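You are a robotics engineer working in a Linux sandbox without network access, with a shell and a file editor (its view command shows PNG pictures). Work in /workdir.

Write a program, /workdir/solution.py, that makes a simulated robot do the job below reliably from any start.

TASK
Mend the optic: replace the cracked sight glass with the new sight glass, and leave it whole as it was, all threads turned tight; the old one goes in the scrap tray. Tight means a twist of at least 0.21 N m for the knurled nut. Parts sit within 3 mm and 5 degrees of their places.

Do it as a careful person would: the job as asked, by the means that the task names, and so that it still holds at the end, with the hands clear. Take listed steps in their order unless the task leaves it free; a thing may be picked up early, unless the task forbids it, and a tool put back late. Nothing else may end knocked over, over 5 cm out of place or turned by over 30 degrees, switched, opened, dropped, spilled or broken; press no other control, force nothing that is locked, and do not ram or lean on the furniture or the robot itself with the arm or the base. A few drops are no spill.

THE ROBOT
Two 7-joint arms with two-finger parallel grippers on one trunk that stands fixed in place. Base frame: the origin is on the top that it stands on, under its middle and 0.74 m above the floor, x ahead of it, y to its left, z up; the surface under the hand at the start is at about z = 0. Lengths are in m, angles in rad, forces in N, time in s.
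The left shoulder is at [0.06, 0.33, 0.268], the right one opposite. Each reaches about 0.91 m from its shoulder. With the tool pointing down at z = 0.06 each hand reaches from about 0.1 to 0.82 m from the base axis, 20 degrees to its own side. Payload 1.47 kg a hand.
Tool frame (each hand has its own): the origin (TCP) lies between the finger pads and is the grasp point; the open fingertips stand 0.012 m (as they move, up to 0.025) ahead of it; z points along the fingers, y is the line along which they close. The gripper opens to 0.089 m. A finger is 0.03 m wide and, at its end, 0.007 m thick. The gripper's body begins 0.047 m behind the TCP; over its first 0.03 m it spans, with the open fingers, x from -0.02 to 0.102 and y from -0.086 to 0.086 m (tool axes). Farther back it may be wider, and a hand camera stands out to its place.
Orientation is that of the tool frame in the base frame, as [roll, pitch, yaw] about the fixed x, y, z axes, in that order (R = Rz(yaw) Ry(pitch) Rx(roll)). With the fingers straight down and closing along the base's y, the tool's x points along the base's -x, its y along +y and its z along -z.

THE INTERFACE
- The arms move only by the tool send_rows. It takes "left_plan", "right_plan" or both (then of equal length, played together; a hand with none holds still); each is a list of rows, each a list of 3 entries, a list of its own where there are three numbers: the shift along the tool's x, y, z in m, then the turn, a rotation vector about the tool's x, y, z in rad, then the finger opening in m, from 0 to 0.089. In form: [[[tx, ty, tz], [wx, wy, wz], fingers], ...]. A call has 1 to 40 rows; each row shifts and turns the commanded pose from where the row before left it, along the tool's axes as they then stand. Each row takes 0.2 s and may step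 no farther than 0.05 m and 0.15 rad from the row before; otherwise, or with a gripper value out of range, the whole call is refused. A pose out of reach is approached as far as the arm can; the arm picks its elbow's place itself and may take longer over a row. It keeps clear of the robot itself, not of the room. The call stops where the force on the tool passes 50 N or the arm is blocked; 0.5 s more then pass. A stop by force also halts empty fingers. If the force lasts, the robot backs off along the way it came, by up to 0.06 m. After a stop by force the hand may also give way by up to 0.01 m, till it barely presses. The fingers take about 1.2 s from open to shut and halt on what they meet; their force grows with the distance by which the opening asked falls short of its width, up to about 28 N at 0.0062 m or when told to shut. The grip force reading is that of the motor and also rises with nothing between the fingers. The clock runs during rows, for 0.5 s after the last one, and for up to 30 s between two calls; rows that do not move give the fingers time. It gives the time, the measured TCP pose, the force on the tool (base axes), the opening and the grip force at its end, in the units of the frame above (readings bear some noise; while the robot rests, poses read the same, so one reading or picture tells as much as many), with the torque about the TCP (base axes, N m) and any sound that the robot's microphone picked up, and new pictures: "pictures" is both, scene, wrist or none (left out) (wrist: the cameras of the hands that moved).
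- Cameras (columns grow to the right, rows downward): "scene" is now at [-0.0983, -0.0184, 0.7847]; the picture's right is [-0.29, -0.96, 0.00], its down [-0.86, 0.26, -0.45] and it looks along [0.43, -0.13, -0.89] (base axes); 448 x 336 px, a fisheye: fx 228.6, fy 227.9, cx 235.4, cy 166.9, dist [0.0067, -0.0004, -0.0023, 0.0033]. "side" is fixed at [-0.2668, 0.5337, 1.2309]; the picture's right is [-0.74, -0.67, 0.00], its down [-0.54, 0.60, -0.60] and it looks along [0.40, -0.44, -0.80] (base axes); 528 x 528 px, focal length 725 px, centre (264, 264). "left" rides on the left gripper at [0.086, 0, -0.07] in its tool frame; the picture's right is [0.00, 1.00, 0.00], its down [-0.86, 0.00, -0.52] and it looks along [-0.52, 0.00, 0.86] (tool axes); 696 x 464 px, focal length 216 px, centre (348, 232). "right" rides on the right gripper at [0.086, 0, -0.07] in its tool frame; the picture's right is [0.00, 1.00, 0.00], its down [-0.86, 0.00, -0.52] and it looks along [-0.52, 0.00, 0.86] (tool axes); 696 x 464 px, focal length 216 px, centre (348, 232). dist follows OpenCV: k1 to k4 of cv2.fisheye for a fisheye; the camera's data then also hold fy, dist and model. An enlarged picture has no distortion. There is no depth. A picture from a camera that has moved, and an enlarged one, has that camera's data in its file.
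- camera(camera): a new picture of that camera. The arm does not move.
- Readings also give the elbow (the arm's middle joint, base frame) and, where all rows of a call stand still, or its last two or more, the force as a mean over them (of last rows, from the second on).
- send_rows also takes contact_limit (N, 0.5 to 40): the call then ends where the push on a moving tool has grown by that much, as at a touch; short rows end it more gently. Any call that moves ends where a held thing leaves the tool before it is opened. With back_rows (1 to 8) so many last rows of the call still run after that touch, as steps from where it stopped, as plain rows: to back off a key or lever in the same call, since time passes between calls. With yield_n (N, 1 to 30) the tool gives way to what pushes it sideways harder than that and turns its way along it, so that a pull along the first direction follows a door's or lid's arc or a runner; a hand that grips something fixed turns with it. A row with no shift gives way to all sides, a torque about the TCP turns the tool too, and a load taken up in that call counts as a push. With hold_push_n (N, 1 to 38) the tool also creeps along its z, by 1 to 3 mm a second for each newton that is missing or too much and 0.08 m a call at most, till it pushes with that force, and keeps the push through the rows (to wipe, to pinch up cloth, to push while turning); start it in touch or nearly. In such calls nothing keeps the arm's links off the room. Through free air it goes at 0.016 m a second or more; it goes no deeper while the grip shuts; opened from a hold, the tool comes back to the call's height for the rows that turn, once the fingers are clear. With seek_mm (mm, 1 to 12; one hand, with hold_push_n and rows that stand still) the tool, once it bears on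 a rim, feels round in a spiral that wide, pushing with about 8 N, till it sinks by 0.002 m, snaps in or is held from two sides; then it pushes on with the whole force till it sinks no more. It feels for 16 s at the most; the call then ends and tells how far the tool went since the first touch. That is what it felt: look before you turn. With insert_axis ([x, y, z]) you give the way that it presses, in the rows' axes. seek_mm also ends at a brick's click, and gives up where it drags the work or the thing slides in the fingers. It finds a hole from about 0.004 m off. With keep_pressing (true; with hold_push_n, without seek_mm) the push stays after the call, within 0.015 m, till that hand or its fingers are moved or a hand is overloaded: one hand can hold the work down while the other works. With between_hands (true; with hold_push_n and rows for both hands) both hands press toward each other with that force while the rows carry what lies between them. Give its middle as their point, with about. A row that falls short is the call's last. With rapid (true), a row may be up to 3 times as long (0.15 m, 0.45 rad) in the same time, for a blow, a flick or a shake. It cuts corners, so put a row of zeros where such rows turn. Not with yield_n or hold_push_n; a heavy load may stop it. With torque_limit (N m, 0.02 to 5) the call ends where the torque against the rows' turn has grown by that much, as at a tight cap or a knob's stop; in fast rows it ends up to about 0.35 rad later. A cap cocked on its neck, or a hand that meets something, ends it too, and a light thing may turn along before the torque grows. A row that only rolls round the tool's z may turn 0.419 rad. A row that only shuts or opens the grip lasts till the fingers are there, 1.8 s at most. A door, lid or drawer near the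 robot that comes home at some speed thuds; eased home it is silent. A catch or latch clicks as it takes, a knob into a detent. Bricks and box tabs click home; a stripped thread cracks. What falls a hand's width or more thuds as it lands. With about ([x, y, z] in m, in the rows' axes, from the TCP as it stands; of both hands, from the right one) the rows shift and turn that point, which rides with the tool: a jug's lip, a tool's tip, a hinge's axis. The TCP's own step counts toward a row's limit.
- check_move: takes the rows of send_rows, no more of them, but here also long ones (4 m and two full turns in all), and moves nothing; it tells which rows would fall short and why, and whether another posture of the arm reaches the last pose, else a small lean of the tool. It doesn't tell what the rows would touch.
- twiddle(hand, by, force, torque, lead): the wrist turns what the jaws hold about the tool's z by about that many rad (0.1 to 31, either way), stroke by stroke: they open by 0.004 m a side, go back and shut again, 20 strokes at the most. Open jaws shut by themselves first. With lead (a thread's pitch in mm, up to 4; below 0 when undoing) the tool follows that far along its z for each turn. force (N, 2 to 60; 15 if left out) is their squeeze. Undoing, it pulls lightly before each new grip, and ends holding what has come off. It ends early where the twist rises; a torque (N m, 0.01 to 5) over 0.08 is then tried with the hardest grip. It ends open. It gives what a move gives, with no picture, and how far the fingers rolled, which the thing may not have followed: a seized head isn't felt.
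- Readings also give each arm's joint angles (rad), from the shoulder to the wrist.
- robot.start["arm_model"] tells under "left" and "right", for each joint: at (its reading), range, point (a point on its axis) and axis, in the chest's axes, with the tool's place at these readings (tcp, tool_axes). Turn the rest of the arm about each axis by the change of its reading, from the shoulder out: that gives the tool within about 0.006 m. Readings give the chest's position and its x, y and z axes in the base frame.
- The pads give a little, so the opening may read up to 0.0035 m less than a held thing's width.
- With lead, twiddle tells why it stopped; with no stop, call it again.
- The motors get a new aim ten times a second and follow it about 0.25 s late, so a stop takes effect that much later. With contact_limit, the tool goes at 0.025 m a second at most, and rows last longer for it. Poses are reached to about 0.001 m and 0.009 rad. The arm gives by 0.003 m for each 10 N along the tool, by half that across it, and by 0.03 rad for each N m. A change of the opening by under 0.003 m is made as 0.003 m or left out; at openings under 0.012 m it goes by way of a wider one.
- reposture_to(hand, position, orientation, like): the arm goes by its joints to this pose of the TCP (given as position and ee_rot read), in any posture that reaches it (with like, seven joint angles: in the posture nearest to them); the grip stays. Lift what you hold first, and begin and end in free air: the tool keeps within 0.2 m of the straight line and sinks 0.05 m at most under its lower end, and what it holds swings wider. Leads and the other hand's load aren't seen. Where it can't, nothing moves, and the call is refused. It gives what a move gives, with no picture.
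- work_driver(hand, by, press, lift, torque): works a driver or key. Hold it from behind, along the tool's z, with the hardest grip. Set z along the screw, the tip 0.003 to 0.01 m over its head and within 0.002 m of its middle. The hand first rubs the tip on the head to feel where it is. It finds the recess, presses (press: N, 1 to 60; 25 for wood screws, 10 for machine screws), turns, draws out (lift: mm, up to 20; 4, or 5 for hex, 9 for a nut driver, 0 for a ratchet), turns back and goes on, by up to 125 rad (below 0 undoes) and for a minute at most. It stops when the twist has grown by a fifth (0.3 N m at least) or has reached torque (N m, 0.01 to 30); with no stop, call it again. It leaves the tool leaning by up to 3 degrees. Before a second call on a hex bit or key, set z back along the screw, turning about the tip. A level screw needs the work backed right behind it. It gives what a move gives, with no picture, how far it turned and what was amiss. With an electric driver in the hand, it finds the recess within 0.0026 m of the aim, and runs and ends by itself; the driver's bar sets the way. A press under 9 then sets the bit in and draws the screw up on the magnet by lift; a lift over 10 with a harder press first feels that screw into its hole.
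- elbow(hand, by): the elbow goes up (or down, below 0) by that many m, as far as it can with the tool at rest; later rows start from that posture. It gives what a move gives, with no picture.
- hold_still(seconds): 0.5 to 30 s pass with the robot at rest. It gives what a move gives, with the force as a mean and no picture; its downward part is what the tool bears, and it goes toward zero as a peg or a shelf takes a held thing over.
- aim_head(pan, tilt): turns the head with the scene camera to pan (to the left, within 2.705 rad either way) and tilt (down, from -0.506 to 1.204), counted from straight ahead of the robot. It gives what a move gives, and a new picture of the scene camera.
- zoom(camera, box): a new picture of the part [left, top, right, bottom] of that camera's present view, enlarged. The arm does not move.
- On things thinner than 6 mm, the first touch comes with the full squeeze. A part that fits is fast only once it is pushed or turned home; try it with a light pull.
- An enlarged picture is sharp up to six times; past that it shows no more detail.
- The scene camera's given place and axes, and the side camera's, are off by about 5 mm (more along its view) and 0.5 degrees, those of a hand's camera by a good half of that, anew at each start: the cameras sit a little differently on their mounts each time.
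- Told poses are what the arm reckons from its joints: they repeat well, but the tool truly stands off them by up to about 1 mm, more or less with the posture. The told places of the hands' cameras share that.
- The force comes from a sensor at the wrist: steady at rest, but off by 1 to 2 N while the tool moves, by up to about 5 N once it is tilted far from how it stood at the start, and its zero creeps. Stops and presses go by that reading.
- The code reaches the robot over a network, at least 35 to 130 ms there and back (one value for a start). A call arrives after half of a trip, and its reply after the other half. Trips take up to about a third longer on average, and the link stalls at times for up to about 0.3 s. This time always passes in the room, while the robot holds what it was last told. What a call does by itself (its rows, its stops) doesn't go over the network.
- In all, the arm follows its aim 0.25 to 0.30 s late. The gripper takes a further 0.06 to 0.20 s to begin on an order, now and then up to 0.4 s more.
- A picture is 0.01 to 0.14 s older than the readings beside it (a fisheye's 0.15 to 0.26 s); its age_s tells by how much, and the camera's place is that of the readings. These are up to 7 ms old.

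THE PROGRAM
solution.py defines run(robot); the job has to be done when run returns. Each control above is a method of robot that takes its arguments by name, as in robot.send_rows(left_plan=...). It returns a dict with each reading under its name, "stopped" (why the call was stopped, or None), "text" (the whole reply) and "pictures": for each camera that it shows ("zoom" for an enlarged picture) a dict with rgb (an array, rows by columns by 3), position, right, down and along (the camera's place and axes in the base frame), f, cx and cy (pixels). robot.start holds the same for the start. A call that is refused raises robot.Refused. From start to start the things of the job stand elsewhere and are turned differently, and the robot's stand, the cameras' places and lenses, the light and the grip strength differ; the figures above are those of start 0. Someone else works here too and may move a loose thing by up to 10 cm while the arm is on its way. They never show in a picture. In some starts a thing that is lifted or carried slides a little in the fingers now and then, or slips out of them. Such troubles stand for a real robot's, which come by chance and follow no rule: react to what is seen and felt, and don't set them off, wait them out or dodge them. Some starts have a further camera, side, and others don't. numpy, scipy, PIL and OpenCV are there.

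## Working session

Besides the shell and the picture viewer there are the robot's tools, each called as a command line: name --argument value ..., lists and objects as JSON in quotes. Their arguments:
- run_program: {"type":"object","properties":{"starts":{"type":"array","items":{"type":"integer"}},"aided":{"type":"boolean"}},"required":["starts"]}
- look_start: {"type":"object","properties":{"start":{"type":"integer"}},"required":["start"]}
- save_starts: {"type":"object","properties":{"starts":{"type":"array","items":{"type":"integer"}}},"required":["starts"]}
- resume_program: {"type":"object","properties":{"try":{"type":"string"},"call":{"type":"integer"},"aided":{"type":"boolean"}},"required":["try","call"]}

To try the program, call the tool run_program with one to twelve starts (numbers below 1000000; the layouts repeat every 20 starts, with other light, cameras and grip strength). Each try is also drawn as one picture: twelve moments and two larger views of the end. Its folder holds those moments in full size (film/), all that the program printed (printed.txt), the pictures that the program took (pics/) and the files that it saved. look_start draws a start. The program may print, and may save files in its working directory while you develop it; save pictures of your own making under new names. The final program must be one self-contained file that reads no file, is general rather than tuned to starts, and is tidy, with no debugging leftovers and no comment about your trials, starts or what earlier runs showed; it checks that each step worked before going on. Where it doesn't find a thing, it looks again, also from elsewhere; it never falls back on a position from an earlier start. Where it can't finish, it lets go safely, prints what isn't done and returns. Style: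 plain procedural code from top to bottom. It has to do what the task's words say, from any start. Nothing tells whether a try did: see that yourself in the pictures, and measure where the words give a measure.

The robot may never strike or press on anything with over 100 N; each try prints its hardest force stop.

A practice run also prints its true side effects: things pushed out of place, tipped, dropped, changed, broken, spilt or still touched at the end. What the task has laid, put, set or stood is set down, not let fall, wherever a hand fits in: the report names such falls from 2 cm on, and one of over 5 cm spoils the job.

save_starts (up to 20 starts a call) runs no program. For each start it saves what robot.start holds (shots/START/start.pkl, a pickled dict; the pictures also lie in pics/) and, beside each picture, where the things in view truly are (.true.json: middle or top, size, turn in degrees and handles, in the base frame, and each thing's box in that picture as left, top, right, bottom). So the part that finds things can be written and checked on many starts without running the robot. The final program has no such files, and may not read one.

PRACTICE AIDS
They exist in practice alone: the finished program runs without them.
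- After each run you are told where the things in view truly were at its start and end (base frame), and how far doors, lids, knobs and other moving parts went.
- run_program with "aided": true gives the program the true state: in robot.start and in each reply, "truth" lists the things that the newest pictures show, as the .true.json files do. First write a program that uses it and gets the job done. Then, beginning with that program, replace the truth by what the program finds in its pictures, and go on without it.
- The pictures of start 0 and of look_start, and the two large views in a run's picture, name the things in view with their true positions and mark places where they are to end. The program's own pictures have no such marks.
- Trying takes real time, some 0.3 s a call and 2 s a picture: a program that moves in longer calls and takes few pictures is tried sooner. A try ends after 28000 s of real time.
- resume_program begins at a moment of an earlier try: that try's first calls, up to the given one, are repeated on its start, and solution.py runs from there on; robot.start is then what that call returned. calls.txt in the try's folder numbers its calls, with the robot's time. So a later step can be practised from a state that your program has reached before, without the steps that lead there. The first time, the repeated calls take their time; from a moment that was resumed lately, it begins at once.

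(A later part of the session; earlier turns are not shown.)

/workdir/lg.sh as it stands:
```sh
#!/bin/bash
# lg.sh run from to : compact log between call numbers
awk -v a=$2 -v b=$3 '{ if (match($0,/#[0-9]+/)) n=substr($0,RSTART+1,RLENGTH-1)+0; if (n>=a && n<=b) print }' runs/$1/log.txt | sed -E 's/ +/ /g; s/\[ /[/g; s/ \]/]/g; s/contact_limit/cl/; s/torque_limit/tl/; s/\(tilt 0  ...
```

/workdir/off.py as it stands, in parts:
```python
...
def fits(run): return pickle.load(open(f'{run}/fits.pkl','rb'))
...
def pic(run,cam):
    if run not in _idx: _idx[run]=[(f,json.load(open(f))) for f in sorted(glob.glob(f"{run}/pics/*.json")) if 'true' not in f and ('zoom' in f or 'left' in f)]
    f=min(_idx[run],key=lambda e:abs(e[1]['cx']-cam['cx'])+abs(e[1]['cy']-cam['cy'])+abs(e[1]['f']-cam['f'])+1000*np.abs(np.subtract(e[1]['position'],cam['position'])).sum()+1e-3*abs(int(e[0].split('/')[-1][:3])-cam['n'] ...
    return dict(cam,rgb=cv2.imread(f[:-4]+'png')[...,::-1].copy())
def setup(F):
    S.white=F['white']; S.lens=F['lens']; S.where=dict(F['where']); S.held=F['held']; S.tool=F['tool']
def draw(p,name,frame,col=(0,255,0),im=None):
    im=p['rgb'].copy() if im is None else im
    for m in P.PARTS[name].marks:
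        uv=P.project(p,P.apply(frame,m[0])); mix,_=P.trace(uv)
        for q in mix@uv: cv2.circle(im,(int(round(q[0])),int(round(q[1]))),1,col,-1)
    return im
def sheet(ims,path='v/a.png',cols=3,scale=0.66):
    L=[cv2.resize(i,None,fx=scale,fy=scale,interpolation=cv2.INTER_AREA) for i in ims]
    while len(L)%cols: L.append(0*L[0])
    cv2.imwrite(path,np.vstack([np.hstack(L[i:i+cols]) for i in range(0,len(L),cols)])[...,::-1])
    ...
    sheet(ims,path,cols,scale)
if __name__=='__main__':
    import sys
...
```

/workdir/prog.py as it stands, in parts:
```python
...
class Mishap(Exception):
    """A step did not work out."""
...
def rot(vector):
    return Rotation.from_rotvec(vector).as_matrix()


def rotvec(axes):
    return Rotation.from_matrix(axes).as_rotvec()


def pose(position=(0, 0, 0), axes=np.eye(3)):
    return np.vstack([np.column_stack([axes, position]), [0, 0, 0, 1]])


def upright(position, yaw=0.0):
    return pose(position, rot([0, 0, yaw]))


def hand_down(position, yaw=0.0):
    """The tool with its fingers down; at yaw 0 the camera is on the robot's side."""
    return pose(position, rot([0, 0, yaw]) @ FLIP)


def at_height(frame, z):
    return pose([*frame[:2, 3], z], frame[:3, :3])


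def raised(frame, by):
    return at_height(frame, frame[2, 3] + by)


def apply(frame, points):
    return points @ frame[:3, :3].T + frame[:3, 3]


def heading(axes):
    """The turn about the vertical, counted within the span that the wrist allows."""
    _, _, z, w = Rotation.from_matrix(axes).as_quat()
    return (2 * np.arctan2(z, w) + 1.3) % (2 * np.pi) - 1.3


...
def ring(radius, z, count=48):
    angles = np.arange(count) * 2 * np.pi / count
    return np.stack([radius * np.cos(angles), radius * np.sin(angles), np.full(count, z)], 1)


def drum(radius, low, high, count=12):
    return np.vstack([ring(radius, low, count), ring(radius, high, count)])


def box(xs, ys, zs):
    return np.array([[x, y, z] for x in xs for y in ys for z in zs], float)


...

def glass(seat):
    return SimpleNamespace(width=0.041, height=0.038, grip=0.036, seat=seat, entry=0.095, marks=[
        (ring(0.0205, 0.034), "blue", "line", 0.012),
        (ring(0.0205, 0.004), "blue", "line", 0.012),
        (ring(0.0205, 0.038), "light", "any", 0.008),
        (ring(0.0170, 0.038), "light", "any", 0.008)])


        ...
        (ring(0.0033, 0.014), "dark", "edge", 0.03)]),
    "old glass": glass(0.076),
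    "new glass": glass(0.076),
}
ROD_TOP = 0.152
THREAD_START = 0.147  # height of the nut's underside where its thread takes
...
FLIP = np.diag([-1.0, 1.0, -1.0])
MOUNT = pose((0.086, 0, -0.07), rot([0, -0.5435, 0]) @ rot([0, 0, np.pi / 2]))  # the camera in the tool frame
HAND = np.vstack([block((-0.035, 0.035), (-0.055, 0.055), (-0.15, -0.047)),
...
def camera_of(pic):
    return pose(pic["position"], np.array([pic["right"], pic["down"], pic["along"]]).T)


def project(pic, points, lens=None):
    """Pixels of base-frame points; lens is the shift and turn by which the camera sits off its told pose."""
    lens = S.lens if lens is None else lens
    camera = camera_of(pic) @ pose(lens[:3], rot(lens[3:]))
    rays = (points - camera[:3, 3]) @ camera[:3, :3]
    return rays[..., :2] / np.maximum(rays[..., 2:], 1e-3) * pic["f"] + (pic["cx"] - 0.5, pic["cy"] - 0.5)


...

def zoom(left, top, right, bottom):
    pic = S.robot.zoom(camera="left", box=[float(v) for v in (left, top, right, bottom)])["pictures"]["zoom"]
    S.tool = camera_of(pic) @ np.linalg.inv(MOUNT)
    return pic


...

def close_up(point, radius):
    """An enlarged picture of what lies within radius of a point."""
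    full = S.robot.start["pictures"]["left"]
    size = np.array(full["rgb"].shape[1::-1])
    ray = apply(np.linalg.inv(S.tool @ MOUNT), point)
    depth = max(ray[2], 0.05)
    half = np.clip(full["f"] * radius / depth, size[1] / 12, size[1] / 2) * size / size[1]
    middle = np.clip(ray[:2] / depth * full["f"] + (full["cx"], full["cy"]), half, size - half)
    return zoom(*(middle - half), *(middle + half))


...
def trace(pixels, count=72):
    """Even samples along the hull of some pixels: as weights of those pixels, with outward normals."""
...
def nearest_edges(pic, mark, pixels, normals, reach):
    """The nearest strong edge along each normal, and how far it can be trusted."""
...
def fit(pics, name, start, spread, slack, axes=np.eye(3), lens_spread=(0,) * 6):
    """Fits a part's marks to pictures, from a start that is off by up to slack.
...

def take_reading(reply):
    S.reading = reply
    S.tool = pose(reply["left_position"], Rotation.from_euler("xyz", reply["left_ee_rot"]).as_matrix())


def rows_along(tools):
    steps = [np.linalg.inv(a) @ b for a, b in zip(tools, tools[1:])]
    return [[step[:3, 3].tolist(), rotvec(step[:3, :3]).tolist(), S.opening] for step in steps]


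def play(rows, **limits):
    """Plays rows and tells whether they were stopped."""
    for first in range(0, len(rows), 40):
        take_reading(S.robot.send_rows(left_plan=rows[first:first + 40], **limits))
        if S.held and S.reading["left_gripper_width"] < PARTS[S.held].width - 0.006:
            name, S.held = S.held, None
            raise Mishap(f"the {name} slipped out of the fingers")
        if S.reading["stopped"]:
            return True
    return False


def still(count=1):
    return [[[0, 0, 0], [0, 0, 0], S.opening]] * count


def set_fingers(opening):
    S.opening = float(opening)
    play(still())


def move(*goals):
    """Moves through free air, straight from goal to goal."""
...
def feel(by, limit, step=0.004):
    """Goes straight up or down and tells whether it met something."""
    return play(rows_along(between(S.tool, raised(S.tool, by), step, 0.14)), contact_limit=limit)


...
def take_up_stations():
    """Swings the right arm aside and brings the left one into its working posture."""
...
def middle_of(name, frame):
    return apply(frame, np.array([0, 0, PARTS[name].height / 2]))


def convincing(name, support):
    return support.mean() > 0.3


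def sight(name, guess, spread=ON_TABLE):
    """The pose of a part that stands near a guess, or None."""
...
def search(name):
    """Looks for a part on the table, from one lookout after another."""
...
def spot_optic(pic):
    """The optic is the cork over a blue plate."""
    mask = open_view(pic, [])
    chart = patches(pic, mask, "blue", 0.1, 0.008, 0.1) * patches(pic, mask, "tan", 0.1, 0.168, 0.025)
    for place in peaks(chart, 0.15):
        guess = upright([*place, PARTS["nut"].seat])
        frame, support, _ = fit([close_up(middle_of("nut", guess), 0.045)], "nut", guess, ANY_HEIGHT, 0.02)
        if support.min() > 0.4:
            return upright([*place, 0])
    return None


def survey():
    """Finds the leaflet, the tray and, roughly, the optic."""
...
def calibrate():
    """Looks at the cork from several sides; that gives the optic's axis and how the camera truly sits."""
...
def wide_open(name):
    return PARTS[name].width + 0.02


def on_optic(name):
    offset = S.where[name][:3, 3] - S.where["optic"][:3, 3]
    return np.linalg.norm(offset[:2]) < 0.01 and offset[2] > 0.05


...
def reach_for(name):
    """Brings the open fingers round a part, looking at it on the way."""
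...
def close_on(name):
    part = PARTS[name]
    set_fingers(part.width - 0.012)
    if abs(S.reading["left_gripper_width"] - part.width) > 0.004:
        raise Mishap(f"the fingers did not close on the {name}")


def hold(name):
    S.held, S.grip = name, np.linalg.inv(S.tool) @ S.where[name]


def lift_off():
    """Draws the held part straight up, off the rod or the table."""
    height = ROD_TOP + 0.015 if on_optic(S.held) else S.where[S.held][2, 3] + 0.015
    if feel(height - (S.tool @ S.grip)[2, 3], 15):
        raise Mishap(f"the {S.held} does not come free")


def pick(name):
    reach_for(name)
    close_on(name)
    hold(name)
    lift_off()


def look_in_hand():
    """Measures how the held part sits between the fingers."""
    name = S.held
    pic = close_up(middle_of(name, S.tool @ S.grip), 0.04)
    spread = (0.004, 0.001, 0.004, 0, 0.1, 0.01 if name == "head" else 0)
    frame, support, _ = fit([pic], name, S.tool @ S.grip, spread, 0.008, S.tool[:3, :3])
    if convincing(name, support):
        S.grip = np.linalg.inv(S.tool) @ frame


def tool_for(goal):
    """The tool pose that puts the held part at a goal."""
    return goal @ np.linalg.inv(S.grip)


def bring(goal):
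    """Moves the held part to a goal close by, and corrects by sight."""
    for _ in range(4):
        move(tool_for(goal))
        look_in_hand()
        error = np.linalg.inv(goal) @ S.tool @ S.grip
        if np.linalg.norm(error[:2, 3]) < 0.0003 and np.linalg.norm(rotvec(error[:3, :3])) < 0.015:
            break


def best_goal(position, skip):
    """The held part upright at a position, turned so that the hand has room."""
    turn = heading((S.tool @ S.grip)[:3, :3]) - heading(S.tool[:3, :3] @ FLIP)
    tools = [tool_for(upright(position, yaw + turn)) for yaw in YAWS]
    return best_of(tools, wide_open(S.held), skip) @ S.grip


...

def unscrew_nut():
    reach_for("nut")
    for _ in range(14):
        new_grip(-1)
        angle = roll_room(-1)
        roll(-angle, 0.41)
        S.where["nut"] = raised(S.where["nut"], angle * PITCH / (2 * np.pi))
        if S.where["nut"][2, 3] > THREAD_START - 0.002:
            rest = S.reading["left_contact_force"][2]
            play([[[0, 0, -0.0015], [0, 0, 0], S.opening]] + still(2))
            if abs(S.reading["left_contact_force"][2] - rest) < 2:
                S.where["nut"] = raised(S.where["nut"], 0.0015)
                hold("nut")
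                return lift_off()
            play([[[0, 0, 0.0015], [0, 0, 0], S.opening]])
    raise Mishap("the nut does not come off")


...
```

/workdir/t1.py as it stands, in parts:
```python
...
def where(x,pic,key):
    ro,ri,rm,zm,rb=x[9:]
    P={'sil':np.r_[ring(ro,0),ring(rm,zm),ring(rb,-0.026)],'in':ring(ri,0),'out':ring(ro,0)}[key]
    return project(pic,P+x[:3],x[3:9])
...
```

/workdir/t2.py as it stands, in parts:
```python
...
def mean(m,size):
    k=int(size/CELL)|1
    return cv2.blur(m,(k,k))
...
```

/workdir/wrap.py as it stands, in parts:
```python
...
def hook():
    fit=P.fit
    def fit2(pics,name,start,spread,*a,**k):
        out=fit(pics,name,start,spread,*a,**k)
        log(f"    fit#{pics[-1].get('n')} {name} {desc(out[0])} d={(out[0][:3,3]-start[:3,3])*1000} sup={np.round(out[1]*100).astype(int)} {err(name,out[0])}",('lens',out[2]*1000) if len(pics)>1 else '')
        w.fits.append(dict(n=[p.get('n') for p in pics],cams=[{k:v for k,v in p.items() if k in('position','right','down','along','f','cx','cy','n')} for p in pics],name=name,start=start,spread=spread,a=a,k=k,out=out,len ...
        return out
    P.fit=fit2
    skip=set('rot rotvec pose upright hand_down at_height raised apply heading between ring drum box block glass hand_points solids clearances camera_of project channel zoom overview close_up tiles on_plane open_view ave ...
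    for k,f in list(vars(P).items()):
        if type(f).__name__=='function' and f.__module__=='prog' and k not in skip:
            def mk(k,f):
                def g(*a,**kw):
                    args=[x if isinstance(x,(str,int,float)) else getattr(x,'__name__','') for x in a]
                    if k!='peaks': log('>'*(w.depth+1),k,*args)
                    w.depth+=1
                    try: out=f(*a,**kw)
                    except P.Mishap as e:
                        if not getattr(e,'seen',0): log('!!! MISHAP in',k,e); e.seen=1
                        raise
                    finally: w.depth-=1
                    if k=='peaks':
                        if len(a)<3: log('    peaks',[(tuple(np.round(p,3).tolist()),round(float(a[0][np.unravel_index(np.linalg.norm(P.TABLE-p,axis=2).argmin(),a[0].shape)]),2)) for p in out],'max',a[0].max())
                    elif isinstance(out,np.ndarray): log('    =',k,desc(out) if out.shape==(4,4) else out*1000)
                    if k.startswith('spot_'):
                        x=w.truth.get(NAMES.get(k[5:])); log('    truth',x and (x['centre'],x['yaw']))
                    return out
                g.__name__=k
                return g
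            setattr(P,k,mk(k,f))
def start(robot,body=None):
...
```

```bash
cd /workdir; python3 off.py runs/013_start40 113 120 139 151 171 183 197 203 211; ./lg.sh 013_start40 174 217 330 | grep -v -E "^>|= |fit" | sed -E 's/STOP stopped in//' | tail -25 | cut -c1-330 | sed -E 's/\(left hand\): the force on the tool changed.*//'
```

```text
 #215 t=335 send2 {'hold_push_n': 5, 'seek_mm': 3} p=[305.9 70.1 139.2] yaw=-0.04 lean=[-1.2 -0.5] F=[0.9, -0.3, 6.1] Tz=0.03 w=46.4 g=25.7 ['the left tool went since the first touch: [-0.0003, 0.0009, -0.0007]']
 #216 t=336 send3 {'cl': 5} p=[305.6 70. 139.3] yaw=-0.04 lean=[-1.1 -0.3] F=[0.7, -1.8, 1.1] Tz=0.01 w=46.4 g=25.7  row 3 
 #217 t=354 send2 {'hold_push_n': 5, 'seek_mm': 3} p=[305.7 69.1 139.5] yaw=-0.10 lean=[-1.3 0.1] F=[1.1, 1.3, 5.3] Tz=0.05 w=46.4 g=26.0 ['the left tool went since the first touch: [0.0001, -0.0007, 0.0]']
!!! MISHAP in lower_onto_optic the seal does not go down to its seat
Traceback (most recent call last):
 File "/workdir/wrap.py", line 87, in start
 try: (body or P.run)(r)
 ~~~~~~~~~~~~~~~^^^
 File "/workdir/prog.py", line 851, in run
 put_back()
 ~~~~~~~~^^
 File "/workdir/wrap.py", line 70, in g
 try: out=f(*a,**kw)
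 ~^^^^^^^^^
 File "/workdir/prog.py", line 749, in put_back
 lower_onto_optic(PARTS[S.held].seat)
 ~~~~~~~~~~~~~~~~^^^^^^^^^^^^^^^^^^^^
 File "/workdir/wrap.py", line 70, in g
 try: out=f(*a,**kw)
 ~^^^^^^^^^
 File "/workdir/prog.py", line 745, in lower_onto_optic
 raise Mishap(f"the {name} does not go down to its seat")
prog.Mishap: the seal does not go down to its seat

END 217 353.6 cpu 10.030510324
```

View /workdir/v/a.png

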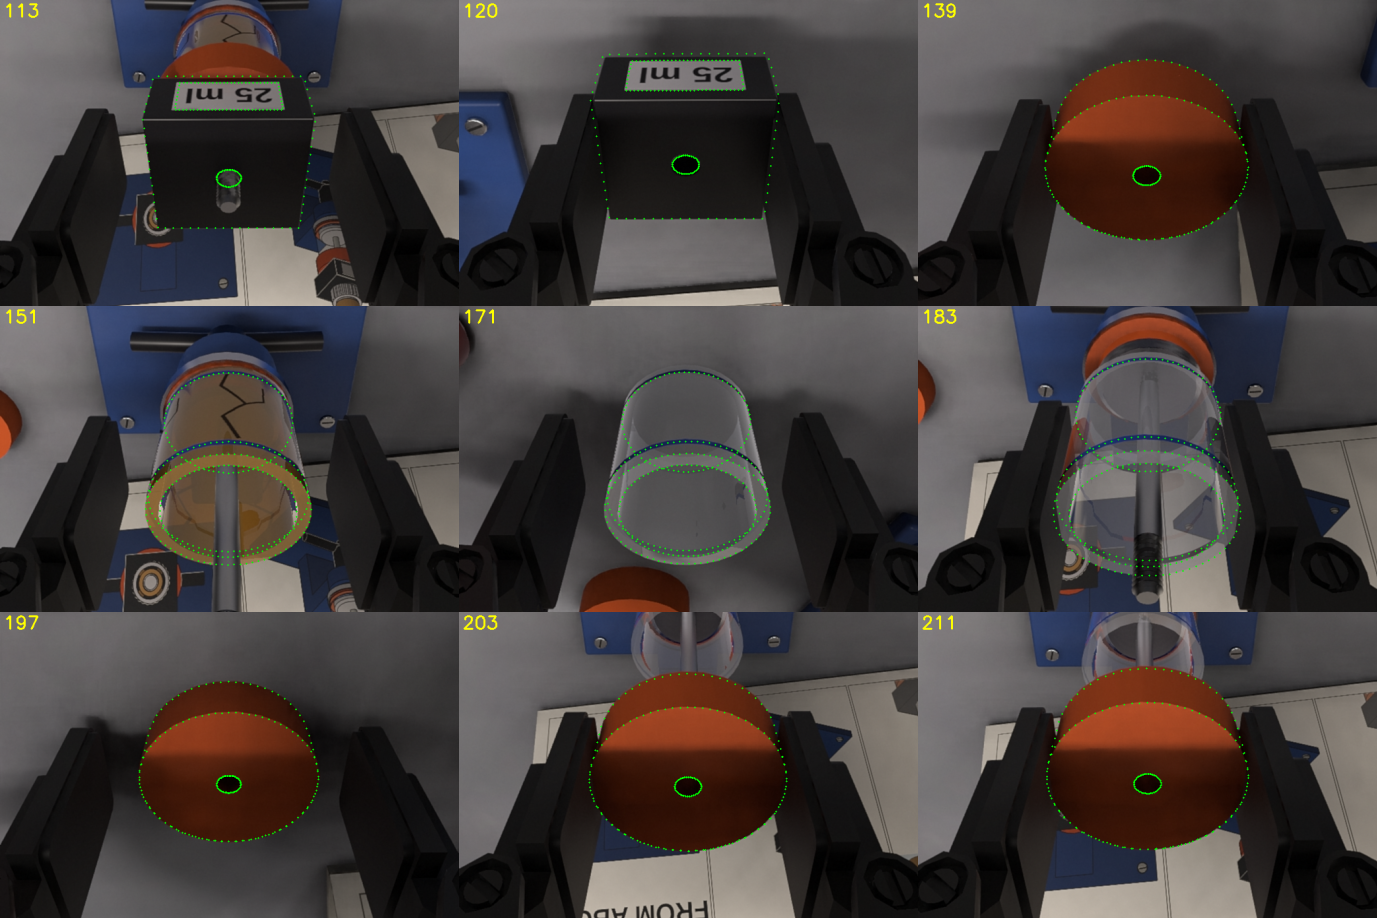

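```bash
cd /workdir; cat > t4.py <<'E'
from off import *
run='runs/013_start40'
base=[m[0].copy() for m in P.PARTS['seal'].marks]
def setscale(sx,sy):
    P.PARTS['seal'].marks=[(b*(sx,sy,1),*m[1:]) for b,m in zip(base,P.PARTS['seal'].marks)]
ims=[]
for F in fits(run):
    if F['n'][0] in(139,203,211):
        setup(F); p=pic(run,F['cams'][0])
        for sx,sy in((1,1),(1,.98),(1,.96),(1.02,.96),(1.04,.96),(1.02,.98)):
            setscale(sx,sy)
            fr,su,_=P.fit([p],'seal',F['start'],F['spread'],*F['a'])
            print(F['n'],sx,sy,(P.middle_of('seal',fr)-F['truth']['centre'])*1000,np.degrees(fr[:2,2]),su*100)
        setscale(1,1)
        if F['n'][0]!=211: ims.append(cv2.resize(draw(p,'seal',F['out'][0])[60:400,150:550],None,fx=1.7,fy=1.7))
sheet(ims,cols=2,scale=1)
E
python3 t4.py;  ./lg.sh 013_start40 174 214 330 | grep -E "^ #" | sed -E 's/STOP stopped in//; s/\(left hand\): the force on the tool changed.*//' | cut -c1-300
```

```text
[139] 1 1 [-0.5 -0.4  0.7] [ 0.1  0.1] [  98.6   90.3  100. ]
[139] 1 0.98 [-1.5 -0.4  1.7] [ 0.6  0.1] [  98.6   90.3  100. ]
[139] 1 0.96 [-3.1 -0.4  3.1] [ 1.5  0.1] [  75.    90.3  100. ]
[139] 1.02 0.96 [-3.1 -0.4  3. ] [ 2.3  0.1] [  65.3   90.3  100. ]
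[139] 1.04 0.96 [-3.2 -0.4  3. ] [ 3.   0.1] [  62.5   70.8  100. ]
[139] 1.02 0.98 [-1.4 -0.4  1.5] [ 1.4  0.1] [  84.7   88.9  100. ]
[203] 1 1 [ 1.8  0.5 -1.8] [-1.  -0.1] [  65.3   87.5  100. ]
[203] 1 0.98 [ 0.5  0.5 -0.6] [-0.3 -0.1] [  88.9   87.5  100. ]
[203] 1 0.96 [-0.5  0.5  0.3] [ 0.2 -0.1] [  94.4   88.9  100. ]
[203] 1.02 0.96 [-0.   0.5 -0.1] [ 0.9 -0.1] [  95.8   91.7  100. ]
[203] 1.04 0.96 [ 0.3  0.5 -0.5] [ 1.6 -0.1] [  86.1   86.1  100. ]
[203] 1.02 0.98 [ 0.9  0.5 -1.1] [ 0.4 -0.1] [  94.4   88.9  100. ]
[211] 1 1 [ 1.5  0.6 -1.4] [-0.  -0.4] [  70.8   87.5  100. ]
[211] 1 0.98 [ 0.2  0.6 -0.2] [ 0.6 -0.4] [  91.7   91.7  100. ]
[211] 1 0.96 [-0.7  0.6  0.7] [ 1.1 -0.4] [  95.8   95.8  100. ]
[211] 1.02 0.96 [-0.2  0.6  0.2] [ 1.7 -0.4] [  95.8   95.8  100. ]
[211] 1.04 0.96 [ 0.   0.6 -0.1] [ 2.5 -0.4] [  80.6   93.1  100. ]
[211] 1.02 0.98 [ 0.7  0.6 -0.7] [ 1.3 -0.4] [  91.7   91.7  100. ]
 #174 t=260 send4 {'cl': 15} p=[255.3 -89. 51.] yaw=0.39 F=[-0.2, 0.1, 0.3] Tz=0.01 w=40.3 g=27.2 
 #176 t=263 send12 p=[305.1 69.2 203.9] yaw=0.00 F=[-0.2, -0.3, 0.6] Tz=0.01 w=40.3 g=28.0 
 #178 t=265 send4 p=[306.3 69.7 130.6] yaw=-0.00 F=[-0.3, -0.2, 0.7] Tz=0.0 w=40.3 g=27.3 
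 #180 t=266 send2 p=[307.3 69.1 130.7] yaw=-0.00 F=[-0.3, -0.3, 0.6] Tz=0.01 w=40.3 g=28.2 
 #182 t=267 send2 p=[306.4 69.5 130.6] yaw=-0.00 F=[-0.3, -0.1, 0.7] Tz=0.01 w=40.3 g=27.3 
 #184 t=269 send2 p=[306.6 69.4 130.5] yaw=-0.00 F=[-0.2, -0.4, 0.7] Tz=0.0 w=40.3 g=28.1 
 #186 t=271 send11 {'cl': 5} p=[306.6 69.4 117.6] yaw=-0.00 F=[-0.4, 0.5, 1.2] Tz=0.01 w=40.3 g=28.3  row 9 
 #187 t=279 send2 {'hold_push_n': 5, 'seek_mm': 3} p=[305.1 69.4 112.7] yaw=-0.01 F=[0.6, 0.6, 1.7] Tz=0.01 w=40.3 g=28.3  row 2 (left hand): it sank and bears again, or is held from two sides; the commanded pose is now the measured one ['the left tool went since the first touch: [-0.0014, 0.0, -0.0
 #188 t=281 send1 p=[305.1 69.4 112.6] yaw=-0.01 F=[-0.2, -0.1, 0.7] Tz=0.01 w=61.2 
 #190 t=282 send4 p=[305.5 68.8 187.6] yaw=-0.01 F=[-0.4, 0.0, 0.6] Tz=0.0 w=61.2 
 #191 t=283 send1 p=[305.5 68.7 187.5] yaw=-0.01 F=[-0.3, 0.0, 0.6] Tz=0.0 w=68.4 
 #193 t=286 send11 p=[360.8 -69.7 74.5] yaw=-0.00 F=[-0.3, 0.0, 0.9] Tz=0.02 w=68.4 
 #195 t=288 send2 p=[361.7 -71.3 76.] yaw=-0.00 F=[-0.2, 0.0, 0.8] Tz=0.02 w=68.4 
 #196 t=291 send13 {'cl': 5} p=[361.8 -71.5 25.5] yaw=-0.00 F=[-0.2, 0.2, 0.9] Tz=0.01 w=68.4 
 #198 t=292 send2 p=[361. -71.5 25.5] yaw=0.00 F=[-0.2, 0.0, 0.7] Tz=0.01 w=68.4 
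 #199 t=294 send1 p=[361.5 -70.3 25.8] yaw=0.00 F=[-0.3, 0.1, 1.7] Tz=0.01 w=47.1 g=26.4 
 #200 t=295 send4 {'cl': 15} p=[361.1 -70.4 40.5] yaw=0.00 F=[-0.3, 0.0, 0.8] Tz=0.01 w=46.7 g=27.7 
 #202 t=299 send12 p=[305.7 69.1 192.5] yaw=0.00 F=[0.0, -0.1, 0.7] Tz=0.01 w=46.4 g=26.5 
 #204 t=300 send2 p=[304.8 70.2 179.8] yaw=0.00 F=[-0.2, 0.0, 0.9] Tz=0.01 w=46.4 g=26.1 
 #206 t=301 send2 p=[303.2 68.5 178.7] yaw=0.00 F=[-0.2, 0.3, 0.6] Tz=0.01 w=46.4 g=26.4 
 #208 t=303 send2 p=[304.4 69.1 179.9] yaw=0.00 F=[-0.1, 0.0, 0.7] Tz=0.01 w=46.4 g=26.2 
 #210 t=304 send2 p=[304.9 70. 178.6] yaw=-0.00 F=[-0.2, 0.2, 0.7] Tz=0.01 w=46.4 g=26.4 
 #212 t=307 send23 {'cl': 5} p=[305.2 69.8 162.7] yaw=-0.00 F=[1.5, -0.3, -0.7] Tz=0.01 w=46.4 g=25.9  row 10 
 #213 t=316 send2 {'hold_push_n': 5, 'seek_mm': 3} p=[305.9 69.8 140.1] yaw=-0.00 lean=[-1.3 0.7] F=[-0.2, 0.2, 1.5] Tz=0.01 w=46.4 g=26.0  row 2 (left hand): it sank and bears again, or is held from two sides; the commanded pose is now the measured one ['the left tool went since the first touch: [0
 #214 t=317 send4 {'cl': 5} p=[306.1 69.5 140.] yaw=-0.00 lean=[-1.3 0.7] F=[-0.5, 0.8, 1.4] Tz=0.02 w=46.4 g=26.1  row 3 
```

View /workdir/v/a.png

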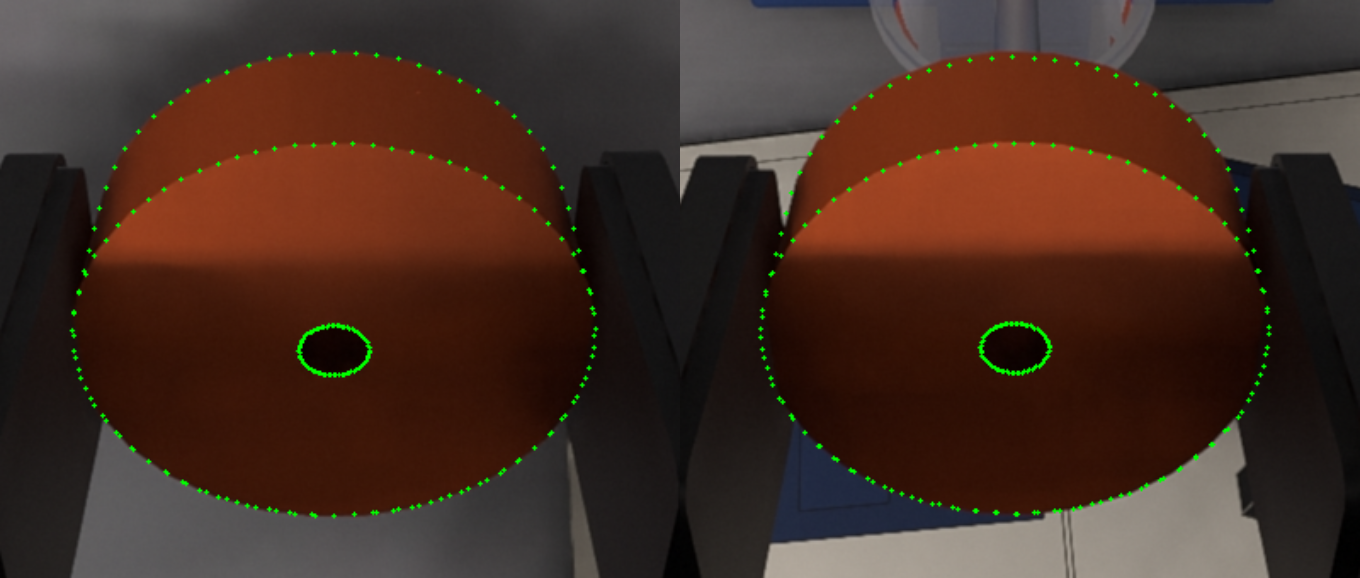

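```bash
cd /workdir
cat > solution.py <<'E'
import sys; sys.path.insert(0,'/workdir')
import wrap
P=wrap.P
def body(robot):
    S=P.S; np=P.np
    S.robot, S.white, S.lens = robot, np.ones(3), np.zeros(6)
    S.where, S.held, S.grip, S.opening = {"robot": P.pose()}, None, None, 0.089
    P.take_reading(robot.start)
    P.take_up_stations()
    P.move(P.hand_down([0.305,0.07,0.25]))
    cmd=np.zeros(3); out=[]
    def look(tag):
        rd=np.array(S.reading['left_position'])
        P.zoom(300,200,416,277)
        out.append(f"{tag} cam={(S.tool[:3,3]-cmd-[0.305,0.07,0.25])*1000} rd={(rd-cmd-[0.305,0.07,0.25])*1000} rot={P.rotvec(S.tool[:3,:3]@P.FLIP)*1000}")
    look('start')
    for k in range(3): P.play(P.still()); look('still')
    for d in ([.001,0,0],[0,.001,0],[-.0005,0,0],[0,0,.0005],[.0003,.0003,0],[0,0,-.015],[0.0,0,.015]):
        P.play([[list(P.FLIP@d),[0,0,0],0.089]]+P.still()); cmd+=d; look(f'step{d}')
        P.play(P.still(3)); look('   still3')
    P.take_reading(robot.hold_still(seconds=1)); look('hold')
    P.play(P.still()); look('still')
    P.feel(-0.02,5,0.002); cmd+=[0,0,-.02]; look('feel')
    P.play(P.still()); look('still')
    open('out.txt','w').write('\n'.join(out))
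def run(robot): wrap.start(robot,body)
E
```

```text
(no output)
```

run_program --starts '[40]'

```text
start 40: the program ran to its end; ended at 40 s after 48 calls; force stops 0; side effects: none; picture: runs/014_start40/film.png
truly, at the start (base frame, m): new sight glass middle [0.255, -0.089, 0.019], turned 91.0 degrees; top seal middle [0.305, 0.07, 0.116], turned -90.0 degrees; optic head middle [0.305, 0.07, 0.132], turned -90.0 degrees; knurled nut middle [0.305, 0.07, 0.16], turned -90.0 degrees; cork middle [0.305, 0.07, 0.168], turned -90.0 degrees; cracked sight glass middle [0.305, 0.07, 0.095], turned -90.0 degrees; optic scrap top [0.28, -0.231, 0.004], turned 153.0 degrees; leaflet middle [0.484, 0.187, 0.133], turned -83.0 degrees; scrap tray middle [0.28, -0.231, 0.015], turned 153.0 degrees
truly, at the end (base frame, m): new sight glass middle [0.255, -0.089, 0.019], turned 91.0 degrees; top seal middle [0.305, 0.07, 0.116], turned -90.0 degrees; optic head middle [0.305, 0.07, 0.132], turned -90.0 degrees; knurled nut middle [0.305, 0.07, 0.16], turned -90.0 degrees; cork middle [0.305, 0.07, 0.168], turned -90.0 degrees; cracked sight glass middle [0.305, 0.07, 0.095], turned -90.0 degrees; optic scrap top [0.28, -0.231, 0.004], turned 153.0 degrees; leaflet middle [0.484, 0.187, 0.133], turned -83.0 degrees; scrap tray middle [0.28, -0.231, 0.015], turned 153.0 degrees
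calls 48 t 39.3
```

```bash
cd /workdir; cat runs/014_start40/out.txt
```

```text
start cam=[-1.5  0.9  0.1] rd=[-0.4  0.3  0.1] rot=[-0.3  0.3  1.2]
still cam=[-1.4  0.9  0.3] rd=[-0.4  0.3  0.2] rot=[-0.7  0.   1.1]
still cam=[-1.4  1.   0.2] rd=[-0.4  0.3  0.1] rot=[-0.6  0.1  1.1]
still cam=[-1.4  1.   0.2] rd=[-0.4  0.3  0.2] rot=[-0.6  0.1  1.1]
step[0.001, 0, 0] cam=[-1.5  0.4  0.3] rd=[-0.5  0.1  0.3] rot=[-0.6  0.3  1.2]
   still3 cam=[-1.6  0.4  0.3] rd=[-0.6  0.2  0.3] rot=[-0.6  0.2  1.2]
step[0, 0.001, 0] cam=[-1.3  0.8  0.2] rd=[-0.4  0.3  0. ] rot=[-0.3  0.4  1.2]
   still3 cam=[-1.3  0.8  0.2] rd=[-0.4  0.2  0. ] rot=[-0.2  0.3  1.2]
step[-0.0005, 0, 0] cam=[-1.6  1.  -0. ] rd=[-0.8  0.4  0. ] rot=[-0.6  0.   1.1]
   still3 cam=[-1.5  1.  -0. ] rd=[-0.7  0.4  0.1] rot=[-0.6  0.   1.1]
step[0, 0, 0.0005] cam=[-1.5  0.9 -0.5] rd=[-0.7  0.4 -0.4] rot=[-0.6  0.1  1.2]
   still3 cam=[-1.5  1.  -0.5] rd=[-0.7  0.4 -0.4] rot=[-0.6  0.1  1.2]
step[0.0003, 0.0003, 0] cam=[-1.8  0.7 -0.5] rd=[-1.   0.1 -0.4] rot=[-0.6  0.   1.2]
   still3 cam=[-1.8  0.7 -0.5] rd=[-1.   0.1 -0.4] rot=[-0.6  0.1  1.2]
step[0, 0, -0.015] cam=[-1.3  0.7 -0.3] rd=[-0.4  0.1 -0.2] rot=[ 3.2  2.9  0.3]
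   still3 cam=[-1.3  0.7 -0.1] rd=[-0.4  0.1  0. ] rot=[ 3.   2.7  0.3]
step[0.0, 0, 0.015] cam=[-1.3  0.8  0.3] rd=[-0.7  0.3  0.2] rot=[ 2.7  2.6  0.4]
   still3 cam=[-1.3  0.8  0.2] rd=[-0.7  0.4  0.1] rot=[ 3.   2.7  0.4]
hold cam=[-1.3  0.9  0.1] rd=[-0.7  0.4  0.1] rot=[ 3.   2.7  0.5]
still cam=[-1.3  0.8  0.1] rd=[-0.7  0.4  0.1] rot=[ 3.1  2.7  0.4]
feel cam=[-1.4  0.8 -0.1] rd=[-0.3  0.2  0.1] rot=[ 3.2  3.   0.3]
still cam=[-1.3  0.6  0.1] rd=[-0.3  0.1  0.2] rot=[ 2.8  2.7  0.3]
```

```bash
cd /workdir; cat > t5.py <<'E'
from off import *
np.set_printoptions(precision=2)
run='runs/013_start40'
prev=None
for F in fits(run):
    n=F['n'][0]
    if 177<=n<=185 or 203<=n<=211:
        T=F['tool']; fr=F['out'][0]; grip=np.linalg.inv(T)@fr
        goal=P.upright([*F['where']['optic'][:2,3],P.PARTS[F['name']].entry],P.heading(fr[:3,:3]))
        want=goal@np.linalg.inv(grip)
        print(n,'tool',T[:3,3]*1000,'rot',P.rotvec(T[:3,:3]@P.FLIP)*1000,'grip',grip[:3,3]*1000,'cmd shift',(want[:3,3]-T[:3,3])*1000,'cmd rot',P.rotvec(want[:3,:3]@T[:3,:3].T)*1000)
E
python3 t5.py
```

```text
177 tool [ 304.46   69.62  204.19] rot [-5.18 -2.24  6.8 ] grip [  1.14   0.24  35.9 ] cmd shift [  1.23   0.4  -73.29] cmd rot [-3.41  1.21 -0.  ]
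179 tool [ 305.5    70.26  130.63] rot [-8.12  4.36 -0.77] grip [  1.27   0.29  35.73] cmd shift [ 0.33 -0.29  0.11] cmd rot [-0.47 -5.19  0.  ]
181 tool [ 306.39   69.68  130.77] rot [-10.92  -4.22  -0.73] grip [  1.21   0.28  35.81] cmd shift [-0.64  0.29  0.04] cmd rot [ 2.33  3.13 -0.  ]
183 tool [ 305.37   69.79  130.54] rot [-11.05  -3.86  -0.4 ] grip [  1.26   0.3   35.75] cmd shift [ 0.43  0.17  0.21] cmd rot [ 2.46  2.77  0.  ]
185 tool [ 305.61   69.67  130.45] rot [-8.33  4.11 -0.49] grip [  1.25   0.29  35.75] cmd shift [ 0.19  0.3   0.3 ] cmd rot [-0.27 -5.14 -0.  ]
203 tool [ 304.98   69.39  192.45] rot [ 4.84 -4.05  0.66] grip [-1.79  0.01 27.25] cmd shift [ -1.84   0.47 -13.18] cmd rot [-2.44 16.8   0.  ]
205 tool [ 303.96   70.94  179.94] rot [  1.    14.69   0.82] grip [-1.88  0.03 27.33] cmd shift [-0.87 -1.09 -0.59] cmd rot [ 1.4  -0.72  0.  ]
207 tool [ 302.38   68.99  178.75] rot [  0.37  14.52   0.8 ] grip [-1.74  0.03 27.21] cmd shift [ 0.8   0.86  0.48] cmd rot [ 2.03 -1.87 -0.  ]
209 tool [ 303.61   69.68  179.9 ] rot [  0.42  14.02   0.66] grip [-1.69  0.03 27.16] cmd shift [-0.39  0.17 -0.72] cmd rot [ 1.98 -2.02 -0.  ]
211 tool [ 304.08   70.39  178.79] rot [  8.54  11.73   1.04] grip [-1.74  0.01 27.2 ] cmd shift [-0.9  -0.52  0.42] cmd rot [-6.13  0.45  0.  ]
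```

```bash
cd /workdir; cat > dims.py <<'E'
from off import *
from scipy.optimize import least_squares
import sys
np.set_printoptions(precision=2)
def dims(sets,name,make,p0,sp):
    # sets: list of (run,[fits sharing one pose]); pose xy+yaw free, z fixed
    data=[]
    for run,FF in sets:
        for F in FF: data.append((len(data) if 0 else sets.index((run,FF)),F,pic(run,F['cams'][0])))
    n=len(p0); x=np.r_[p0,np.zeros(3*len(sets))]; spread=np.r_[sp,[.002,.002,.02 if name=='head' else 1e-6]*len(sets)]; x0=x.copy()
    def fr(x,k):
        f=sets[k][1][-1]['out'][0]; d=x[n+3*k:n+3*k+3]
        return P.pose(f[:3,3]+[d[0],d[1],0],P.rot([0,0,d[2]])@f[:3,:3])
    for reach in (6,4,3,3):
        M=[]
        for k,F,p in data:
            setup(F)
            for j,m in enumerate(make(x[:n])):
                uv=P.project(p,P.apply(fr(x,k),m[0])); mix,nor=P.trace(uv)
                e,w=P.nearest_edges(p,m,mix@uv,nor,reach); M.append((k,F,p,j,mix,nor,e,w))
        def miss(x):
            mk=make(x[:n])
            return [np.sum((mix@P.project(p,P.apply(fr(x,k),mk[j][0]),F['lens'])-e)*nor,1) for k,F,p,j,mix,nor,e,w in M]
        W=np.concatenate([m[-1] for m in M])
        def cost(x):
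            m=np.concatenate(miss(x))/0.7
            return np.r_[W*np.sign(m)*np.sqrt(np.log1p(m*m)),(x-x0)/spread]
        x=least_squares(cost,x,x_scale=spread,max_nfev=20).x
    print(name,x[:n]*1000,'shifts',(x[n:].reshape(-1,3)*1000).round(1).tolist()[:4])
def glass(p): return [(P.ring(p[0],p[1]),'blue','line',.012),(P.ring(p[0],p[2]),'blue','line',.012),(P.ring(p[3],.038),'light','any',.008),(P.ring(p[4],.038),'light','any',.008)]
def head(p): return [(P.box((-p[0],p[0]),(-p[0],p[0]),(p[1],p[2])),'dark','edge',.04),(P.box([-p[3]],(-p[4],p[4]),(p[5],p[6])),'light','edge',.06),(P.ring(p[7],.018),'light','any',.02)]
def seal(p): return [(P.drum(p[0],p[1],.014,48),'orange','edge',.06),(P.ring(p[2],.014),'light','any',.02),(P.ring(p[3],.014),'dark','edge',.03)]
def pairs(runs,name,table):
    out=[]
    for run in runs:
        FF=[F for F in fits(run) if F['name']==name and F['held'] is None and F['spread'][2]==0 and F['tool'][2,3]<0.25 and (F['out'][0][2,3]<0.01)==table and F['out'][1].mean()>0.4]
        if len(FF)>=2: out.append((run,FF[:2]))
    return out
if __name__=='__main__':
    runs=sorted(sum([glob.glob(a) for a in sys.argv[1:]],[]))
    for name,make,p0,sp in(('new glass',glass,[.0205,.034,.004,.0205,.017],[.001]*5),('old glass',glass,[.0205,.034,.004,.0205,.017],[.001]*5),('head',head,[.021,0,.018,.021,.0135,.003,.015,.0033],[.001,.001,.0003,1e-6,.001,.001,.001,.001]),('seal',seal,[.0244,0,.0244,.0033],[.001]*4)):
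        for table in(True,False):
            s=pairs(runs,name,table)
            if s: print(table,len(s),end=' '); dims(s,name,make,np.array(p0),np.array(sp))
E
sed -i 's/len(data) if 0 else sets.index((run,FF))/[s[0] for s in sets].index(run)/' dims.py; python3 dims.py runs/013_start40
```

```text
True 1 new glass [ 20.78  34.06   3.57  20.66  17.25] shifts [[0.3, -0.1, -0.0]]
False 1 old glass [ 20.62  33.84   3.39  20.68  17.24] shifts [[0.3, -0.1, 0.0]]
False 1 head [20.87 -0.09 17.59 21.   14.32  1.8  14.41  3.28] shifts [[0.6, -0.3, 1.6]]
True 1 seal [ 24.56   0.28  24.61   3.29] shifts [[-0.1, -0.2, -0.0]]
False 1 seal [ 24.52   0.11  24.55   3.46] shifts [[0.1, -0.1, -0.0]]
```

```bash
cd /workdir; python3 - <<'E'
s=open('prog.py').read()
def rep(a,b,n=1):
    global s
    assert s.count(a)>=1,a
    s=s.replace(a,b)
def cut(a,b,new):
    global s
    i=s.index(a);j=s.index(b,i) if b else len(s)
    s=s[:i]+new+s[j:]
cut('def glass(seat):','ROD_TOP =','''# width: across the fingers; squeeze: by how much they are told to shut beyond it; grip: the TCP's height over
# the underside; seat: the underside's height on the optic; entry: its height just before it engages;
# marks: outlines, as (points, colour, kind, contrast).
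GLASS = SimpleNamespace(width=0.0414, height=0.038, squeeze=0.012, grip=0.036, seat=0.076, entry=0.092, marks=[
    (ring(0.02075, 0.0340), "blue", "line", 0.012),
    (ring(0.02075, 0.0035), "blue", "line", 0.012),
    (ring(0.02068, 0.038), "light", "any", 0.008),
    (ring(0.01725, 0.038), "light", "any", 0.008)])
NUT = SimpleNamespace(width=0.030, height=0.040, squeeze=0.012, grip=0.027, seat=0.141, entry=0.156, marks=[
    (np.vstack([ring(0.0095, 0.040), drum(0.0115, 0.014, 0.0235, 48)]), "tan", "edge", 0.05),
    (ring(0.0062, 0.040), "light", "any", 0.03),
    (ring(0.0095, 0.040), "light", "any", 0.02)])
HEAD = SimpleNamespace(width=0.042, height=0.018, squeeze=0.012, grip=0.0265, seat=0.123, entry=0.156, marks=[
    (box((-0.0209, 0.0209), (-0.0209, 0.0209), (0, 0.0177)), "dark", "edge", 0.04),
    (box([-0.021], (-0.0143, 0.0143), (0.002, 0.0144)), "light", "edge", 0.06),
    (ring(0.0033, 0.018), "light", "any", 0.02)])
SEAL = SimpleNamespace(width=0.0491, height=0.014, squeeze=0.004, grip=0.0255, seat=0.109, entry=0.152, marks=[
    (drum(0.02455, 0.0002, 0.014, 48), "orange", "edge", 0.06),
    (ring(0.02455, 0.014), "light", "any", 0.02),
    (ring(0.0033, 0.014), "dark", "edge", 0.03)])
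PARTS = {"nut": NUT, "head": HEAD, "seal": SEAL, "old glass": GLASS, "new glass": GLASS}
''')
rep('PARTS["nut"]','NUT')
cut('MOUNT = pose(','HAND = ','')
cut('def zoom(','def close_up(','''def note_camera(pic):
    """Averages where the camera rides on the tool, and takes the tool's pose from it, as that is steadier."""
    S.mounts.append(np.linalg.inv(tool_of(S.reading)) @ camera_of(pic))
    mean = np.mean(S.mounts, 0)
    S.mount = pose(mean[:3, 3], rot(rotvec(mean[:3, :3])))
    S.tool = camera_of(pic) @ np.linalg.inv(S.mount)
    return pic


def zoom(*corners):
    return note_camera(S.robot.zoom(camera="left", box=[float(v) for v in corners])["pictures"]["zoom"])


def overview():
    return note_camera(S.robot.camera(camera="left")["pictures"]["left"])


''')
rep('S.tool @ MOUNT','S.tool @ S.mount')
cut('def take_reading(','def rows_along(','''def tool_of(reply):
    return pose(reply["left_position"], Rotation.from_euler("xyz", reply["left_ee_rot"]).as_matrix())


def take_reading(reply):
    S.reading, S.tool = reply, tool_of(reply)


''')
rep('set_fingers(part.width - 0.012)','set_fingers(part.width - part.squeeze)')
rep('''        if S.held and S.reading["left_gripper_width"] < PARTS[S.held].width - 0.006:''','''        if S.held and S.reading["left_gripper_width"] < max(S.opening + 0.001, PARTS[S.held].width - 0.006):''')
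cut('def look_in_hand(','def tool_for(','''def look_in_hand():
    """Measures how the held part sits between the fingers."""
    name = S.held
    pic = close_up(middle_of(name, S.tool @ S.grip), 0.04)
    squash = min(1, (S.reading["left_gripper_width"] + 0.0003) / SEAL.width) if name == "seal" else 1
    hand = S.tool @ np.diag([1, squash, 1, 1])
    spread = (0.004, 0.001, 0.004, 0, 0.1, 0.01 if name == "head" else 0)
    frame, support, _ = fit([pic], name, hand @ S.grip, spread, 0.008, S.tool[:3, :3])
    if convincing(name, support):
        S.grip = np.linalg.inv(hand) @ frame


''')
cut('def bring(','def best_goal(','''def bring(goal):
    """Moves the held part to a goal close by, and corrects by sight."""
    move(tool_for(goal))
    for _ in range(5):
        look_in_hand()
        error = np.linalg.inv(S.tool) @ tool_for(goal)
        shift, turn = error[:3, 3], rotvec(error[:3, :3])
        if np.linalg.norm(shift[:2]) < 0.0005 and abs(shift[2]) < 0.0015 and np.linalg.norm(turn) < 0.015:
            break
        share = 1 if np.linalg.norm(shift) > 0.002 else 0.6
        move(S.tool @ pose(share * shift, rot(share * turn)))


''')
cut('''            rest = S.reading["left_contact_force"][2]''','''    raise Mishap("the nut does not come off")''','''            start = S.tool[2, 3]
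            if not feel(0.007, 4, 0.001):
                S.where["nut"] = raised(S.where["nut"], S.tool[2, 3] - start)
                return
''')
rep('''THREAD_START - 0.002:''','THREAD_START - 0.0012:')
rep('''def unscrew_nut():
    reach_for("nut")
''','''def unscrew_nut():
''')
cut('def pick(name):','def look_in_hand(','''def pick(name):
    reach_for(name)
    if name == "head" and S.head_yaw is None:
        S.head_yaw = heading(S.where[name][:3, :3])
    if name == "nut" and on_optic(name):
        unscrew_nut()
    else:
        close_on(name)
    hold(name)
    lift_off()


''')
cut('def run(robot):',None,'''def transfer(name, place):
    """Picks a part up and hands it to place(); after a mishap it finds the part again and starts anew."""
    for _ in range(3):
        try:
            pick(name)
            return place()
        except Mishap as mishap:
            print(f"Trying again: {mishap}.")
            if S.held:
                raise
            set_fingers(wide_open(name))
            move(at_height(S.tool, 0.22))
            overview()
            search(name)
    raise Mishap(f"the {name} could not be moved")


def run(robot):
    S.robot, S.white, S.lens, S.mounts = robot, np.ones(3), np.zeros(6), []
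    S.where, S.held, S.grip, S.opening, S.head_yaw = {"robot": pose()}, None, None, 0.089, None
    take_reading(robot.start)
    take_up_stations()
    survey()
    calibrate()
    search("new glass")
    for name in ("nut", "head", "seal"):
        transfer(name, put_aside)
    transfer("old glass", put_in_tray)
    for name in ("new glass", "seal", "head"):
        transfer(name, put_back)
    transfer("nut", screw_on_nut)
    move(raised(S.tool, 0.15))
''')
open('prog.py','w').write(s)
s=open('wrap.py').read()
s=s.replace("camera_of cross","camera_of note_camera tool_of cross")
open('wrap.py','w').write(s)
E
cat > solution.py <<'E'
import sys; sys.path.insert(0,'/workdir')
import wrap
def run(robot): wrap.start(robot)
E
cp solution.py sol_dev.py; python3 -c "import prog"
```

```text
(no output)
```

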